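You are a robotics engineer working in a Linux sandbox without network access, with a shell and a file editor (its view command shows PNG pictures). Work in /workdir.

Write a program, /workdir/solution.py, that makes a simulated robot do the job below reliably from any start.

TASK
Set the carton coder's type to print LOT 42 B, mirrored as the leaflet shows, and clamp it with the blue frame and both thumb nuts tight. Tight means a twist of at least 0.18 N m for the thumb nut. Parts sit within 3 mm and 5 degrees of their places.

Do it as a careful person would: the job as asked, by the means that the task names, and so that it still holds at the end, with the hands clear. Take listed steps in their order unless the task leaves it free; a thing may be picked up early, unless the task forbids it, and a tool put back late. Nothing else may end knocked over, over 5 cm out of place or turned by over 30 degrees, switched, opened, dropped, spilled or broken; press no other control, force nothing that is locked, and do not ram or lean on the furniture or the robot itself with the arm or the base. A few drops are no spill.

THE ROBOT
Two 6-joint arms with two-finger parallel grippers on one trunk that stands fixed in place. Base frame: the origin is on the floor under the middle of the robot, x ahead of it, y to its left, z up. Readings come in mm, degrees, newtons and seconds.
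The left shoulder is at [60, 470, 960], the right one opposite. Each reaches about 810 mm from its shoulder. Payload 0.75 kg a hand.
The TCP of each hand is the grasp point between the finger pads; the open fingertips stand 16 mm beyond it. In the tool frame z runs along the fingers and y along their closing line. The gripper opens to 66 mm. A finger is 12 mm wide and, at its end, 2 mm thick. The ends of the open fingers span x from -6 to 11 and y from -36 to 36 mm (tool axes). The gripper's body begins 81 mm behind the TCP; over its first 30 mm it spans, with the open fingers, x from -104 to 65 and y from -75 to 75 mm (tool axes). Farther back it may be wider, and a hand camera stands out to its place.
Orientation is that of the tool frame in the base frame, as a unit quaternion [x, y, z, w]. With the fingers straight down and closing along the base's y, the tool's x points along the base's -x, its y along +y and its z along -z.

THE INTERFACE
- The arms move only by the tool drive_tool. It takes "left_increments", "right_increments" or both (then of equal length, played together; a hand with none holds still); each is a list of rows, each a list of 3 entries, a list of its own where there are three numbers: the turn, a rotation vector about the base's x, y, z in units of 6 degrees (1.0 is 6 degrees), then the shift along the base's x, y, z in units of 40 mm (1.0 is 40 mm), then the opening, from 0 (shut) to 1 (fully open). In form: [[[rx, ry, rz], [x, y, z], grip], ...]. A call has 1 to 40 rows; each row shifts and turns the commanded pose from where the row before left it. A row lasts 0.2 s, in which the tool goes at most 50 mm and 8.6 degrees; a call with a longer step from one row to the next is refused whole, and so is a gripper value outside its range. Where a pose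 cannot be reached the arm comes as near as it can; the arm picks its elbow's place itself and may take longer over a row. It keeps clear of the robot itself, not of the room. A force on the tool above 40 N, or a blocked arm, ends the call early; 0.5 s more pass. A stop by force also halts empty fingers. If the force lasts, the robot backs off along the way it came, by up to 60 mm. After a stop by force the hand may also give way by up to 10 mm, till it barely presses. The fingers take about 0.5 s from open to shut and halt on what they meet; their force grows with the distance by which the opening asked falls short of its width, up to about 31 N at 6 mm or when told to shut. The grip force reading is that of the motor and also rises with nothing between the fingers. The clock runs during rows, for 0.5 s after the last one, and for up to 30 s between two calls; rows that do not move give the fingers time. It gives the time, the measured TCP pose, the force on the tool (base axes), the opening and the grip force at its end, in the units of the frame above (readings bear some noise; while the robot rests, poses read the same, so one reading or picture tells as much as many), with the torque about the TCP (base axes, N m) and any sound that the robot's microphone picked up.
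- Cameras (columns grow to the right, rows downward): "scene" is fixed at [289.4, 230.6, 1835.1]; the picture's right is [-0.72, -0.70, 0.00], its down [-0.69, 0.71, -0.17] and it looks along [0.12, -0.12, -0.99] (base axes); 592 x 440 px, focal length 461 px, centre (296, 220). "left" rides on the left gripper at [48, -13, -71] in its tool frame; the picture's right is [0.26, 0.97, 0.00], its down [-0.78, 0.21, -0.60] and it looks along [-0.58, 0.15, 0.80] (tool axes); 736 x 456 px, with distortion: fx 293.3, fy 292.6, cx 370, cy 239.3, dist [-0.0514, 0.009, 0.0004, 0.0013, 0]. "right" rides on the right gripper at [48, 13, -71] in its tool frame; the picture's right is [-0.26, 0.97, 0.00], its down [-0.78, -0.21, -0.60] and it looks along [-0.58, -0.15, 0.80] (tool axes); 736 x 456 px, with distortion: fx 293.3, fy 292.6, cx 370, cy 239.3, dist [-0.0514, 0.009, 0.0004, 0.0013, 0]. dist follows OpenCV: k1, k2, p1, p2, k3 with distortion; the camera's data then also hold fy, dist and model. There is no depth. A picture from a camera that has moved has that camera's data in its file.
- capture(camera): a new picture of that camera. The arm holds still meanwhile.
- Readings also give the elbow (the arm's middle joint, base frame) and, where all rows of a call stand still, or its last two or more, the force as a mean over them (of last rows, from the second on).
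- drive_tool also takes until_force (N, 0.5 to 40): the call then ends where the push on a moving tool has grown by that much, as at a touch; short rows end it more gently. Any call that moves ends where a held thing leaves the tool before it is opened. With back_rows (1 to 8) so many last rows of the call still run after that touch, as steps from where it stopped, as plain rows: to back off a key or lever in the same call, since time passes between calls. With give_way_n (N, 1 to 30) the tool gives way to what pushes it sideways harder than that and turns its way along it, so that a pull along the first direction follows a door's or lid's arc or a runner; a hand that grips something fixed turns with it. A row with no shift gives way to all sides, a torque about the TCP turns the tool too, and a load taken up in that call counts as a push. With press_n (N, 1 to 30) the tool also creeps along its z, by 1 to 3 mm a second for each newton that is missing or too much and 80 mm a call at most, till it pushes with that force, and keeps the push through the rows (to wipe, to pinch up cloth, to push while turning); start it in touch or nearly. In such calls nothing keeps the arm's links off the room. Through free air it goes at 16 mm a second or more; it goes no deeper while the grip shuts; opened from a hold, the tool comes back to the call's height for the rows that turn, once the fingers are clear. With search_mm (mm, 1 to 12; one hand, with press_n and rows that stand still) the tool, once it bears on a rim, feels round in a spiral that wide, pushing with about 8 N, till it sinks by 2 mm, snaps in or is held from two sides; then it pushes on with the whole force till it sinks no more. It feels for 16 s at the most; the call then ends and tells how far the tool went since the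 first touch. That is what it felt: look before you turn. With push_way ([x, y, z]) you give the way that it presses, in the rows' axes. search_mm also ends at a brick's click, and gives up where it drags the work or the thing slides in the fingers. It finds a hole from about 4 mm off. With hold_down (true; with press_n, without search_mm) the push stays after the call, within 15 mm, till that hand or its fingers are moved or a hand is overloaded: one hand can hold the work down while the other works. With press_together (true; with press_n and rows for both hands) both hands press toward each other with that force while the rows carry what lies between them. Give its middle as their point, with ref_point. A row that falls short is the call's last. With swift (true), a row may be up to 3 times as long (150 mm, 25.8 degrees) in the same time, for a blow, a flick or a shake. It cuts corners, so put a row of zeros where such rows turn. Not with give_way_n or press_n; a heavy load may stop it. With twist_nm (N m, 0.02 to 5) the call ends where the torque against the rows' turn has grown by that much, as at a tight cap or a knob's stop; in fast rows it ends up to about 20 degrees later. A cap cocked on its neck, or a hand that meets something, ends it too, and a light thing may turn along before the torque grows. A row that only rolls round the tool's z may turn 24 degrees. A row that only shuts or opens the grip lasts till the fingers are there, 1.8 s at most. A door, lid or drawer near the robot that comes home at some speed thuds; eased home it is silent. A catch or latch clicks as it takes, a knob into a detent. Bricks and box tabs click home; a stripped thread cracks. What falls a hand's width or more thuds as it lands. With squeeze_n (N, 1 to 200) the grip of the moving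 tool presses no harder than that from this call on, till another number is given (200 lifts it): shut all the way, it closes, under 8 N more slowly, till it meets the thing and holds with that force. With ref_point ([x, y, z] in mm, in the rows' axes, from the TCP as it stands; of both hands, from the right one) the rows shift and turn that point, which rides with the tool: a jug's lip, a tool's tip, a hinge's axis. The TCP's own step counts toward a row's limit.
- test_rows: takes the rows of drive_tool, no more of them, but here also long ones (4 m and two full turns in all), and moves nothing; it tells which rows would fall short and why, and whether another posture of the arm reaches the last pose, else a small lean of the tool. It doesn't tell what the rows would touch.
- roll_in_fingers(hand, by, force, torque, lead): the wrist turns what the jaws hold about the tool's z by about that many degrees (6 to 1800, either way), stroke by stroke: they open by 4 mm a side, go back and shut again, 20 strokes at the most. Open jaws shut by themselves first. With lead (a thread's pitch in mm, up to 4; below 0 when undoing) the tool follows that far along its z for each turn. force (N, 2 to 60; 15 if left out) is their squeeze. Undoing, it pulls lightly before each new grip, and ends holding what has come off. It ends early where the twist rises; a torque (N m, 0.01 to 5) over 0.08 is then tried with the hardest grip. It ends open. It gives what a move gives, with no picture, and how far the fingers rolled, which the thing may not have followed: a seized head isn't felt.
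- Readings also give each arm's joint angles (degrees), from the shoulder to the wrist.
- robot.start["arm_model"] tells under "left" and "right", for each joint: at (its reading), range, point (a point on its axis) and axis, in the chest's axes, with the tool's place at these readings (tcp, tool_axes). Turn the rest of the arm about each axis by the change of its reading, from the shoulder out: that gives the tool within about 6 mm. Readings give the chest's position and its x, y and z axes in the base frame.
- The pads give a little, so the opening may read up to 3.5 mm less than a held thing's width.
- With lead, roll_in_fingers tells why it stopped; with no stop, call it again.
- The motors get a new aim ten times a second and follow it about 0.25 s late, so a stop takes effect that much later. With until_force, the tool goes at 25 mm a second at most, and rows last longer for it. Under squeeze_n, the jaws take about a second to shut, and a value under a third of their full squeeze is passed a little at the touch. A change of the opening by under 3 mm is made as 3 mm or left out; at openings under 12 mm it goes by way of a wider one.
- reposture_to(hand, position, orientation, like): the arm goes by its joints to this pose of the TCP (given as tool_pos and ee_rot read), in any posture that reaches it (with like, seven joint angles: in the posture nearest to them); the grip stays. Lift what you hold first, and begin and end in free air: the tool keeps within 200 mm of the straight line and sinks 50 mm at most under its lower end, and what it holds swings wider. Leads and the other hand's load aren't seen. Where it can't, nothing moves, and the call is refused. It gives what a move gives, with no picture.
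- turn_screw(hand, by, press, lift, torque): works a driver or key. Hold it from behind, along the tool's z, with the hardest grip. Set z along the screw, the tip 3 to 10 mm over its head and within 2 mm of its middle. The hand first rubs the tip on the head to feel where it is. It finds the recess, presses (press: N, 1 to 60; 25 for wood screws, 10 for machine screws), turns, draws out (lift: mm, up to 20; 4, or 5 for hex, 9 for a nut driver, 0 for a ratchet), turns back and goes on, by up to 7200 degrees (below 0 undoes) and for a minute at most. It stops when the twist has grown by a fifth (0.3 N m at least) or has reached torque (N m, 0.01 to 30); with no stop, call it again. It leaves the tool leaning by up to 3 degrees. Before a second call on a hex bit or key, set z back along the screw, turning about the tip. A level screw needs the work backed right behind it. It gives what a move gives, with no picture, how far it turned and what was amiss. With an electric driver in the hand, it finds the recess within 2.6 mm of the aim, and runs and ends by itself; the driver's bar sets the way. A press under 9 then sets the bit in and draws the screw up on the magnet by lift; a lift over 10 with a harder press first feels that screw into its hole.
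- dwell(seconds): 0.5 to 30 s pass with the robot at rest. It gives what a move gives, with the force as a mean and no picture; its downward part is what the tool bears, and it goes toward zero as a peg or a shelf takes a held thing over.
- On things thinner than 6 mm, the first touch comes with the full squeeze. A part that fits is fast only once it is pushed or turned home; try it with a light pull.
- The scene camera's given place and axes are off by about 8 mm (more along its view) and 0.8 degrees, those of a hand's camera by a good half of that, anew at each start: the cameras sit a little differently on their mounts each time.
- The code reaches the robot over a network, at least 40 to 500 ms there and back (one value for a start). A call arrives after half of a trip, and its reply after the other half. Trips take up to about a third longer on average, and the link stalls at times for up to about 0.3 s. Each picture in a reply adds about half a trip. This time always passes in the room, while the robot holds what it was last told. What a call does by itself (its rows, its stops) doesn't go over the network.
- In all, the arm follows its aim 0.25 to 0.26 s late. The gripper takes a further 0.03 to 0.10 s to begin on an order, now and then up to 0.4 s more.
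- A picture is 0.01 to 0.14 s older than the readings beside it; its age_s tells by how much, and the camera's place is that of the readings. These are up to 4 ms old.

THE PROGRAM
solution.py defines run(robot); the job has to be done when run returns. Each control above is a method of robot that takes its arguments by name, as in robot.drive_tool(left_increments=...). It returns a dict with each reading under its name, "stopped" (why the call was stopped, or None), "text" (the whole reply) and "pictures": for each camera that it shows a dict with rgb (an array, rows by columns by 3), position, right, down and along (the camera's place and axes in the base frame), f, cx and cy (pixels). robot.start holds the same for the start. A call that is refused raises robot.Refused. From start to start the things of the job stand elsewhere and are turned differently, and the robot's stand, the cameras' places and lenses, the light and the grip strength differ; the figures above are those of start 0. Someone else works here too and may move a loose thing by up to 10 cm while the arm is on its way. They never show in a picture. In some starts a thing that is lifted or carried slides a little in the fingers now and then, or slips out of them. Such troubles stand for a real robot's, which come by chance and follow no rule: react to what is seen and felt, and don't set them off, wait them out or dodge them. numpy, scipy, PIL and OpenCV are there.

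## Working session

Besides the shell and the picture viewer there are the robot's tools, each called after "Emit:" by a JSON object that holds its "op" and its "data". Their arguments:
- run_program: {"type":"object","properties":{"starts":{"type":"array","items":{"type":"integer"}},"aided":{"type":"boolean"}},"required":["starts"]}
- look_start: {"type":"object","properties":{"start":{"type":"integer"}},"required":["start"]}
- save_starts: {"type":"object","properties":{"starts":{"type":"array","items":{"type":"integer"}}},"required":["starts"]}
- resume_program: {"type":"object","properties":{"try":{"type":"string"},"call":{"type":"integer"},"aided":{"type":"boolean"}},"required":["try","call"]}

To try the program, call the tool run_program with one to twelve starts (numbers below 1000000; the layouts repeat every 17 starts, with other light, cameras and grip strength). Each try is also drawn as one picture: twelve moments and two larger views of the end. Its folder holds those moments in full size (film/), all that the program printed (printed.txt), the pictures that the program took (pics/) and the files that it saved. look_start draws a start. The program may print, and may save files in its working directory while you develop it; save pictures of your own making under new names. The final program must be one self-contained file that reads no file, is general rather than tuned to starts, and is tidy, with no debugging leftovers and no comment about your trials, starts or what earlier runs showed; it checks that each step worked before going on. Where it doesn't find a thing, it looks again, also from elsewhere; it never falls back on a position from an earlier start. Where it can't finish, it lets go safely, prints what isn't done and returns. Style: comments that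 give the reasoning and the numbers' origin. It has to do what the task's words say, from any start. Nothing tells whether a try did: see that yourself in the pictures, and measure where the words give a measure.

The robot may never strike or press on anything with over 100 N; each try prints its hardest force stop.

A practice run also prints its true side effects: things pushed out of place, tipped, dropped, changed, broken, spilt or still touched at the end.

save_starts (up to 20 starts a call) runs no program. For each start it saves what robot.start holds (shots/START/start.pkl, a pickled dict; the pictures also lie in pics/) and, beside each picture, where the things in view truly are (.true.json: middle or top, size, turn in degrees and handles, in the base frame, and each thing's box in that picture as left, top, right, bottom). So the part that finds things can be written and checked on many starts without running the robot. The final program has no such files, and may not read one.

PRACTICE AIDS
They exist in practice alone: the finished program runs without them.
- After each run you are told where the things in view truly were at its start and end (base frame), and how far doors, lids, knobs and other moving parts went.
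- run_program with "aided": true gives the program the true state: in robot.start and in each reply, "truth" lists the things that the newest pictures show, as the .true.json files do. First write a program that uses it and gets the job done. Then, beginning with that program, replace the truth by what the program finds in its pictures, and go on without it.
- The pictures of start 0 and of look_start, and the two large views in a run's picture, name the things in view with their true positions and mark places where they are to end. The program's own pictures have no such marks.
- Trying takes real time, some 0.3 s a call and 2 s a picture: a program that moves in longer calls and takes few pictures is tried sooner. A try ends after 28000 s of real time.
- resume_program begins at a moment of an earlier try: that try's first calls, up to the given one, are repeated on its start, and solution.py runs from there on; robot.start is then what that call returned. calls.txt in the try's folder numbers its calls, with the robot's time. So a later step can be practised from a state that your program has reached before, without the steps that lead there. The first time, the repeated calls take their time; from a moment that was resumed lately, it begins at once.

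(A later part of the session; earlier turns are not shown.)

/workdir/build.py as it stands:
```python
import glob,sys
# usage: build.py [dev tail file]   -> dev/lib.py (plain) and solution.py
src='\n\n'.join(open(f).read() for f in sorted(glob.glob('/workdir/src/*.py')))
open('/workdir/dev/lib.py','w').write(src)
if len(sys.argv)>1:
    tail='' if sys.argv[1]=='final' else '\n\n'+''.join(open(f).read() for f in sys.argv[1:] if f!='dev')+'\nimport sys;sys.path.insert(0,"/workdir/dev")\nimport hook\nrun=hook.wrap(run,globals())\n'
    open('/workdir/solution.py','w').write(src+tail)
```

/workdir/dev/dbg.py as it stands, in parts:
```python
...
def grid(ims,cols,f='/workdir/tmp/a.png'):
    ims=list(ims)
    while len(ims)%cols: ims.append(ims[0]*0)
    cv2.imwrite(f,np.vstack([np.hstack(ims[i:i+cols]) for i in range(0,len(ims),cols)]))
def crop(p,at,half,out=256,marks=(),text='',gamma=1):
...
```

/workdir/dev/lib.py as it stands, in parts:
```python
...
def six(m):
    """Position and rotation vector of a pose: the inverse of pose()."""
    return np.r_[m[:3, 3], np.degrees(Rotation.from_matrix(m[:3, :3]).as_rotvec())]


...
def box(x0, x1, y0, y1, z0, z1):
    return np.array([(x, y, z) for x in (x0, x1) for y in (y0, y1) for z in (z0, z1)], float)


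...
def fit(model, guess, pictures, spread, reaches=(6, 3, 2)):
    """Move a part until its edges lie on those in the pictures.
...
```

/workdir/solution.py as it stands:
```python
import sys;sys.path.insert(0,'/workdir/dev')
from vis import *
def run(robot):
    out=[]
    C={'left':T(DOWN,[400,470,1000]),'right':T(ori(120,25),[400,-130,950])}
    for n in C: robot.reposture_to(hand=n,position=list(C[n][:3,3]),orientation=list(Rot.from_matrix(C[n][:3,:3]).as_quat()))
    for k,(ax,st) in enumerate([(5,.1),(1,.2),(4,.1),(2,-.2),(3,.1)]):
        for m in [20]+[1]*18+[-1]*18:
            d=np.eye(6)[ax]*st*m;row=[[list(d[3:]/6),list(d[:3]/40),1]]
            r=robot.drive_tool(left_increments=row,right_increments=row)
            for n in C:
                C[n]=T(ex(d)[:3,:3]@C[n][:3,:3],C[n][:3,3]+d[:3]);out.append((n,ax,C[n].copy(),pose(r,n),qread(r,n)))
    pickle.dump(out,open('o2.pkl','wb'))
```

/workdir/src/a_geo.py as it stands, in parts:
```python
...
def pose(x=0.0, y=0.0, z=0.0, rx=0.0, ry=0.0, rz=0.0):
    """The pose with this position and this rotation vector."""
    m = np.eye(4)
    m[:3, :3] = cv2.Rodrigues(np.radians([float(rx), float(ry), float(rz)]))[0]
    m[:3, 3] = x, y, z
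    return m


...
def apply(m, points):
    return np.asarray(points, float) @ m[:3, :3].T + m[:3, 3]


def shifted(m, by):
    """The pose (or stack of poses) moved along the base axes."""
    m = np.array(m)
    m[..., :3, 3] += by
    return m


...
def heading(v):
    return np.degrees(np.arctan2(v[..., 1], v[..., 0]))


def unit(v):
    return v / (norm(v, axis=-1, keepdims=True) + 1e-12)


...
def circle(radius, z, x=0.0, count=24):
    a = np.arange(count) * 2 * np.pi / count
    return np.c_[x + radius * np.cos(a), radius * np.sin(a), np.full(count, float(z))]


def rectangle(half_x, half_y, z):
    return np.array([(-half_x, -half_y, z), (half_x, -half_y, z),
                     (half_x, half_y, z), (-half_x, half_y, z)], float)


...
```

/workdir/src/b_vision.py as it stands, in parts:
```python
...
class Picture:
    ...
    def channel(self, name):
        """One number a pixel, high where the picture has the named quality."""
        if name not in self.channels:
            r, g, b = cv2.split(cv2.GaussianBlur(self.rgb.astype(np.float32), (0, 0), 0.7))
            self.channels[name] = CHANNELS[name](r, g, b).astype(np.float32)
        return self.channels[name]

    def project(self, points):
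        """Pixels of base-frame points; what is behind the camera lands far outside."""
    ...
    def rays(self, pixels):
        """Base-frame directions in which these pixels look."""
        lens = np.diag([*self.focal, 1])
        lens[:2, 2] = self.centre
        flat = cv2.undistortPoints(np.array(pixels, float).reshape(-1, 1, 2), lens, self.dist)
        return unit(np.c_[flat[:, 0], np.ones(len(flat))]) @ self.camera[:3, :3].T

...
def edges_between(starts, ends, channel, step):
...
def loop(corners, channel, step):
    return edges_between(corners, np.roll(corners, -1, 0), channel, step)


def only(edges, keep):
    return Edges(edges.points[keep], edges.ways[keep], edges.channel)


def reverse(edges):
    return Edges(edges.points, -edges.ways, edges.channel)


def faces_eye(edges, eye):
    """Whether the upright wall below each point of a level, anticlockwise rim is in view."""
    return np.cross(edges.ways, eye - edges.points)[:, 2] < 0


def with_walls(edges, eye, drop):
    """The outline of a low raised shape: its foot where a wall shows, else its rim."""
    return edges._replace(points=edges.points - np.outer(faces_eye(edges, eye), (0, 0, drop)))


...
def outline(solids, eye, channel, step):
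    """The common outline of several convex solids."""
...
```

View /workdir/tmp/a.png

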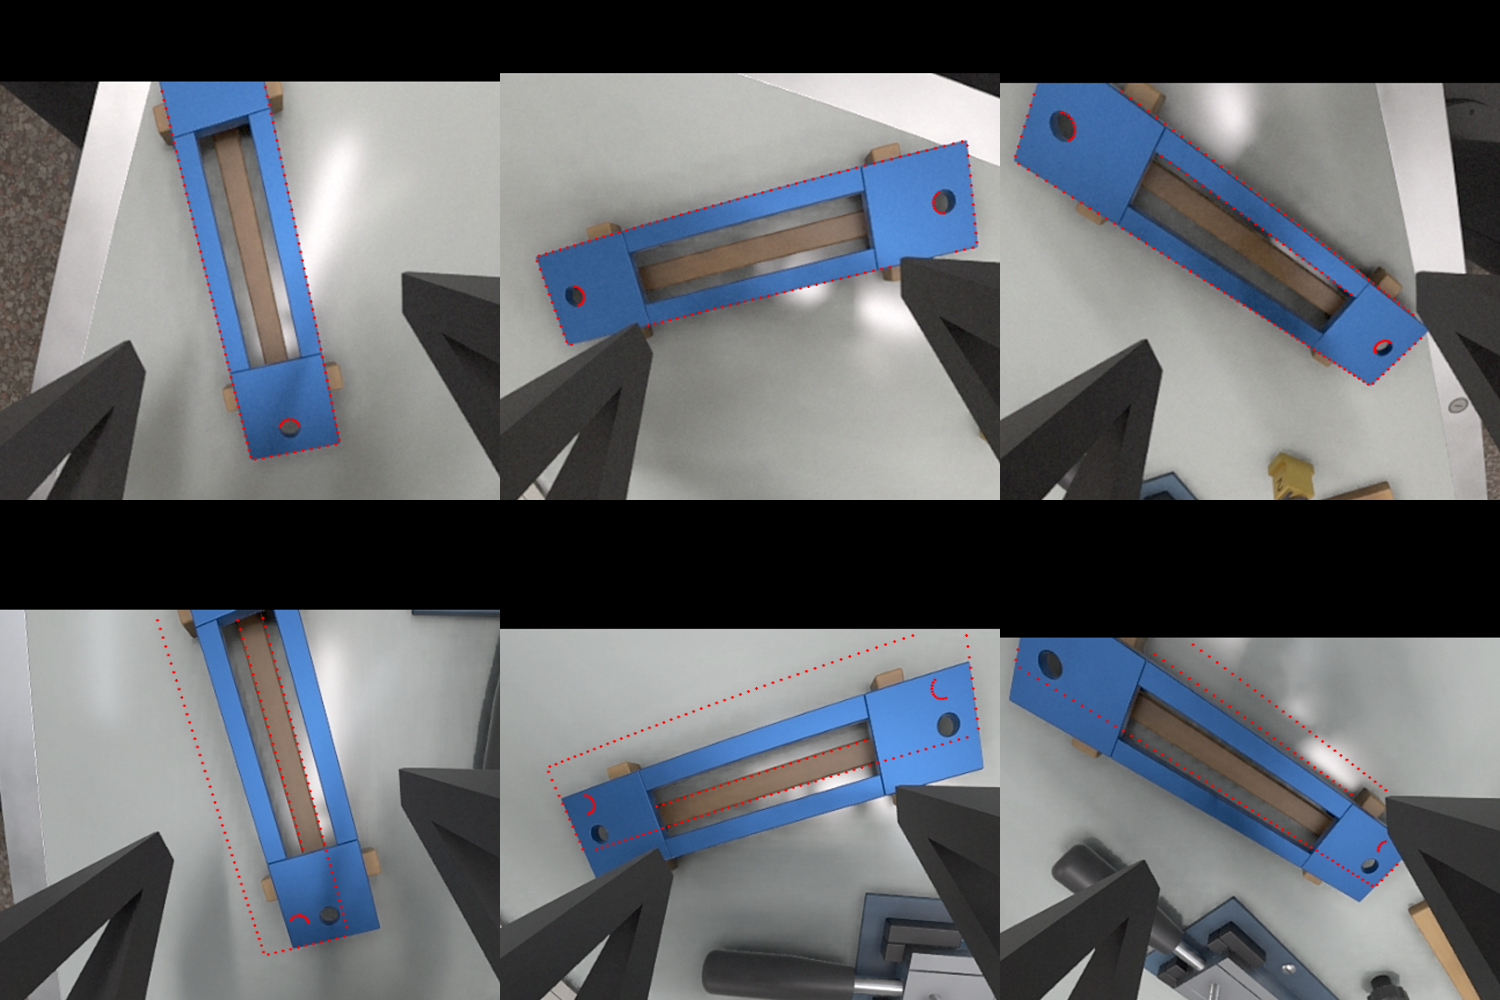

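```bash
cd /workdir && cat > src/c_parts.py <<'E'
# ---------------------------------------------------------------- the holder and the parts
# Holder frame: origin on the table under the pocket's middle, x toward the handle, z up.

RIM, FLOOR, POCKET_END = 22.2, 14.4, 43.1        # top of the holder; its pocket
STUD_X, STUD_TOP = 70.3, 40.0
FRAME_THICKNESS = 6.0
FOOT, SHOULDER_Z, FACE_Z = 8.0, 25.0, 27.0       # a block's flange, body and raised type


def holder_edges(eye):
    """In red light the blue nest is dark, and the table and the aluminium on it are bright."""
    return [reverse(with_walls(loop(rectangle(101.85, 39.95, 4), "red", 5), eye, 4)),
            loop(rectangle(83, 21.07, RIM), "red", 4)]


def pocket_edges(eye):
    """The holder's edges and, for close views that miss its ends, the pocket's dark bevel."""
    return holder_edges(eye) + [reverse(loop(rectangle(44.1, 13.4, RIM), "red", 3))]


def ring(x, half_x, half_y):
    return circle(1, 0, count=14)[:, :2] * (half_x, half_y) + (x, 0)


# Each block's length and the outline of its type, mirrored as it is seen from above:
# anticlockwise, holes clockwise.  In these axes a block stands as the leaflet shows it.
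TYPE = {
    "LOT": (36.4, [[(-16.5, 7), (-16.5, 4.7), (-12.8, 4.7), (-12.8, -7), (-10.4, -7),
                    (-10.4, 4.7), (-6.7, 4.7), (-6.7, 7)],
                   ring(0.35, 6.1, 7.4), ring(0.35, 3.55, 5.2)[::-1],
                   [(7.6, -7), (16.5, -7), (16.5, 7), (13.9, 7), (13.9, -4.8), (7.6, -4.8)]]),
    "4": (16.0, [[(-3.9, 7.1), (-3.9, -2.1), (-6.2, -2.1), (-6.2, -4.2), (-3.9, -4.2),
                  (-3.9, -7.1), (-1.1, -7.1), (-1.1, -4.2), (6.2, -4.2), (6.2, -2), (-0.4, 7.1)],
                 [(-1.1, 4.2), (3.4, -2.1), (-1.1, -2.1)]]),
    "2": (14.6, [[(-5.8, -7.1), (5.8, -7.1), (5.8, -5.2), (3.5, -2.4), (-1.8, 1.5), (-2.5, 3.5),
                  (-1.2, 4.9), (1, 4.9), (2.3, 3.1), (5.5, 3.4), (4.3, 5.9), (1.5, 7.1), (-2, 7.1),
                  (-4.8, 5.8), (-5.7, 3.2), (-4.5, 0.4), (1.8, -4.9), (-5.8, -4.9)]]),
    "B": (17.6, [[(6.2, 7.1), (-1.5, 7.1), (-4, 6.3), (-5.3, 4.6), (-5.3, 2.4), (-3.5, 0.5),
                  (-5.5, -1), (-6.2, -3.2), (-5.3, -5.6), (-2.5, -7.1), (6.2, -7.1)],
                 [(3.4, 1.4), (-1, 1.4), (-2.3, 2.3), (-2.3, 3.9), (-1, 4.9), (3.4, 4.9)],
                 [(3.4, -4.9), (-1.5, -4.9), (-3.2, -3.7), (-3.2, -2.1), (-1.5, -0.9), (3.4, -0.9)]]),
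    "7": (13.0, [[(5, 7), (-5, 7), (-5, 4.8), (-1.2, -1.5), (-0.2, -7), (2.6, -7), (1.5, -1.5),
                  (-2.3, 4.7), (5, 4.7)]]),
    "1": (12.0, [[(-4.5, -7), (4.5, -7), (4.5, -4.9), (1, -4.9), (1, 4.6), (4.3, 2.5), (4.3, 4.7),
                  (1, 7), (-1.4, 7), (-1.4, -4.9), (-4.5, -4.9)]]),
    "A": (19.0, [[(-7, -7), (-4.2, -7), (-2.9, -3.4), (2.9, -3.4), (4.2, -7), (7, -7), (1.7, 7),
                  (-1.7, 7)], [(-2.1, -1.2), (0, 4.8), (2.1, -1.2)]]),
}
ROW = ("LOT", "4", "2", "B")         # the leaflet's order, from the handle end on

DOWN = pose(ry=180)
PAD = np.array([3.0, 0.0, 9.0])      # tool point midway across the pads, 7 mm from their tips


def grip_at(point, azimuth, tilt):
    """Tool pose that pinches at a point.  The jaws close level, across the azimuth.

    At a positive tilt the fingers point along the azimuth and the camera is on top.
    """
    return pose(*point, rz=azimuth + 180) @ DOWN @ pose(ry=tilt) @ pose(*-PAD)


class Kind:
    """What one sort of part looks like, how it can rest and where it can be gripped."""

    def __init__(self, name, solids, rests, grips):
        self.name, self.solids = name, solids
        self.corners = np.vstack(solids)
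        self.middle = (self.corners.min(0) + self.corners.max(0)) / 2
        self.rests = [self.set_down(rest) for rest in rests]
        self.grips = np.array([grip for grip, _ in grips])
        self.widths = np.array([width for _, width in grips])

    def set_down(self, m):
        """The pose moved so that the part rests on z = 0 with its middle over the origin."""
        return shifted(m, -np.r_[apply(m, self.middle)[:2], apply(m, self.corners)[:, 2].min()])

    def gaps(self, eye):
        """Sets of outlines within which the part does not show its own colour."""
        return []


class Block(Kind):
    stuff = "brass"

    def __init__(self, name):
        self.length, strokes = TYPE[name]
        half = self.length / 2
        self.strokes = [np.c_[np.array(s, float), np.full(len(s), FACE_Z)] for s in strokes]
        self.face = edges_between(np.vstack(self.strokes),
                                  np.vstack([np.roll(s, -1, 0) for s in self.strokes]), "yellow", 1.3)
        # On a flank, the 3 mm of flange prop the foot up by 10 degrees.
        rests = [pose(), pose(ry=90), pose(ry=-90), pose(rx=100), pose(rx=-100), pose(rx=180)]
        grips = [(grip_at((0, 0, 19.5), azimuth, tilt), self.length if azimuth % 180 else 18)
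                 for azimuth in (0, 90, 180, 270) for tilt in np.arange(-135, 136, 7.5)]
        super().__init__(name, [box(-half, half, -12, 12, 0, FOOT),
                                box(-half, half, -9, 9, FOOT, SHOULDER_Z)], rests, grips)

    def gaps(self, eye):
        if eye[2] < FACE_Z:
            return []
        return [[s - (0, 0, drop) for s in self.strokes] for drop in (0, 1, 2)]

    def edges(self, eye):
        found = outline(self.solids, eye, "yellow", 1.5)
        if unit(eye - (0, 0, FACE_Z))[2] > 0.3:
            found.append(reverse(with_walls(self.face, eye, FACE_Z - SHOULDER_Z)))
        return found


class Nut(Kind):
    stuff = "dark"

    def __init__(self):
        head = np.r_[circle(12.8, 14), circle(12.8, 24)]
        stem = np.r_[circle(7, 0), circle(7, 14)]
        grips = [(grip_at((0, 0, 20), azimuth, tilt), 26)
                 for azimuth in range(0, 360, 15) for tilt in np.arange(-135, 136, 7.5)]
        # On its side it rests on the rims of head and stem, which slope by 22.5 degrees.
        super().__init__("nut", [head, stem], [pose(), pose(ry=67.5), pose(ry=180)], grips)

    def edges(self, eye):
        return outline(self.solids, eye, "black", 1.5)


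class Frame(Kind):
    stuff = "paint"

    def __init__(self):
        self.openings = [rectangle(44.5, 10, FRAME_THICKNESS)] + [
            circle(3.85, FRAME_THICKNESS, x) for x in (-STUD_X, STUD_X)]
        grips = [(grip_at((x, 0, 5), azimuth, tilt), 36) for x in (0, -25, 25)
                 for azimuth in (0, 180) for tilt in np.arange(-52.5, 53, 7.5)]
        super().__init__("frame", [box(-80.3, 80.3, -18, 18, 0, FRAME_THICKNESS)], [pose()], grips)

    def gaps(self, eye):
        return [self.openings]

    def edges(self, eye):
        """The walls are in shade, so where one shows only its foot gives a sure edge."""
        outer = loop(rectangle(80.3, 17.95, FRAME_THICKNESS), "blue", 3)
        rims = [outer] + [reverse(loop(opening, "blue", 3)) for opening in self.openings]
        foot = with_walls(only(outer, faces_eye(outer, eye)), eye, FRAME_THICKNESS)
        return ([only(rim, ~faces_eye(rim, eye)) for rim in rims]
                + [reverse(foot)._replace(channel="red")])


BLOCKS = {name: Block(name) for name in TYPE}
NUT, FRAME = Nut(), Frame()


def likeness(kind, m, picture, slack):
    """How well the part's colour covers its shape (-1 to 1), and the pixel where it does best.

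    The shape is drawn at pose m and slid over the picture by up to `slack` mm.
    """
    middle = apply(m, kind.middle)
    scale = picture.focal[0] / norm(middle - picture.camera[:3, 3])
    border, play = int(2 * scale) + 1, int(slack * scale)
    pixels = [picture.project(apply(m, solid)) for solid in kind.solids]
    origin = np.floor(np.vstack(pixels).min(0)) - border
    size = np.ceil(np.vstack(pixels).max(0) + border - origin).astype(int) + 1
    shape = np.zeros(size[::-1], np.uint8)
    for corners in pixels:
        cv2.fillConvexPoly(shape, cv2.convexHull(np.int32((corners - origin) * 16)), 1, shift=4)
    around = cv2.dilate(shape, np.ones((2 * border + 1,) * 2, np.uint8))
    for loops in kind.gaps(apply(inv(m), picture.camera[:3, 3])):
        cv2.fillPoly(shape, [np.int32((picture.project(apply(m, c)) - origin) * 16) for c in loops],
                     0, shift=4)
    window = np.c_[np.eye(2), play - origin], tuple(map(int, size + 2 * play))
    seen = ((2 * cv2.warpAffine(picture.channel(kind.stuff), *window) - 1)
            * cv2.warpAffine(picture.clear, *window))
    scores = cv2.matchTemplate(seen, (2 * np.float32(shape) - 1) * around, cv2.TM_CCORR)
    _, best, _, where = cv2.minMaxLoc(scores)
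    return best / around.sum(), picture.project(middle) + where - play


def meeting_point(pictures, pixels, near):
    """The point closest to the pixels' rays; `near` settles what they leave open."""
    a, b = 0.01 * np.eye(3), 0.01 * near
    for picture, pixel in zip(pictures, pixels):
        d = picture.rays(pixel)
        across = np.eye(3) - d.T @ d
        a, b = a + across, b + across @ picture.camera[:3, 3]
    return np.linalg.solve(a, b)


class Part:
    """A part as last seen; the score (up to 1) tells how well it matched the pictures."""

    def __init__(self, kind, m, score):
        self.kind, self.pose, self.score = kind, m, score

    @property
    def middle(self):
        return apply(self.pose, self.kind.middle)


def recognise(kinds, spot, pictures, slack=12):
    """Which part lies at a spot on the table, and how: try each way of resting at each heading."""
    guesses = []
    for kind in kinds:
        for rest in kind.rests:
            tries = []
            round_ = kind is NUT and abs(rest[2, 2]) > 0.9
            for yaw in [0] if round_ else range(0, 360, 4 if kind is FRAME else 12):
                m = pose(*spot, rz=yaw) @ rest
                scores, pixels = zip(*(likeness(kind, m, picture, slack) for picture in pictures))
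                middle = apply(m, kind.middle)
                tries.append(Part(kind, shifted(m, meeting_point(pictures, pixels, middle) - middle),
                                  np.mean(scores)))
            guesses += sorted(tries, key=lambda part: -part.score)[:3]
    guesses = sorted(guesses, key=lambda part: -part.score)[:10]
    for part in guesses:
        for _ in range(2):      # twice, as a part that leans on something is 15 degrees off a rest
            found = fit(part.kind.edges, part.pose, pictures, (3, 3, 3, 4, 4, 6), (4, 2))
            part.pose = found.pose
        cover = np.mean([likeness(part.kind, part.pose, picture, 1)[0] for picture in pictures])
        part.score = (found.share + cover) / 2
    return max(guesses, key=lambda part: part.score)
E
python3 build.py; cat > tmp/g4.py <<'E'
import sys,time;sys.path.insert(0,'/workdir/dev')
from dbg import *
PS=pickle.load(open('tmp/blocks.pkl','rb'));ims=[]
for i,j in [(3,2),(5,6),(0,7),(10,11),(12,9),(15,16),(17,13),(21,20),(24,25),(28,26),(29,33),(35,34),(37,36)]:
    p=PS[i];t=time.time();r=recognise([NUT] if p.tag=='n' else BLOCKS.values(),np.r_[p.m[:2,3]+[4,-3],749],[p,PS[j]])
    print(p.tag,r.kind.name,'%.2f'%r.score,six(inv(p.m)@r.pose),'%.1fs'%(time.time()-t))
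    ims+=[crop(q,r.middle,26,200,[(r.kind.edges,r.pose)],gamma=.7) for q in (p,PS[j])]
grid(ims,8)
E
python3 tmp/g4.py
```

```text
b B 0.78 [-0.29  0.01 -0.92  0.26  0.22  0.16] 2.6s
b B 0.75 [ 0.06  0.16 -0.5   0.51 -0.14 -0.34] 2.5s
b B 0.75 [ 0.66 -0.59 -1.29  0.79 -1.48  0.88] 2.3s
2 2 0.74 [ 0.28 -0.37  0.38 -1.71 -1.01 -0.11] 2.4s
2 2 0.78 [-0.19 -0.17  0.03 -1.09  0.14 -0.05] 2.4s
4 4 0.72 [ 0.04 -0.15 -0.   -0.41 -0.77 -0.59] 2.5s
4 4 0.75 [ 0.02  0.07 -0.38 -0.23 -0.2  -0.36] 2.3s
lot LOT 0.80 [ 0.1   0.43 -1.84  0.63 -0.    0.13] 2.4s
lot LOT 0.81 [ 0.31  0.06 -0.42 -0.02 -0.77  0.03] 2.3s
n nut 0.87 [ 0.05  0.17 -0.16  0.26 -0.5   0.39] 0.1s
n nut 0.79 [ 0.25  0.11 -0.88  0.59 -0.54  0.55] 0.1s
1 1 0.54 [ 0.77  0.97 -1.68 -0.35 -0.43  2.35] 2.3s
a A 0.58 [ 0.46  0.19 -0.46 -0.4  -0.15  0.72] 2.2s
```

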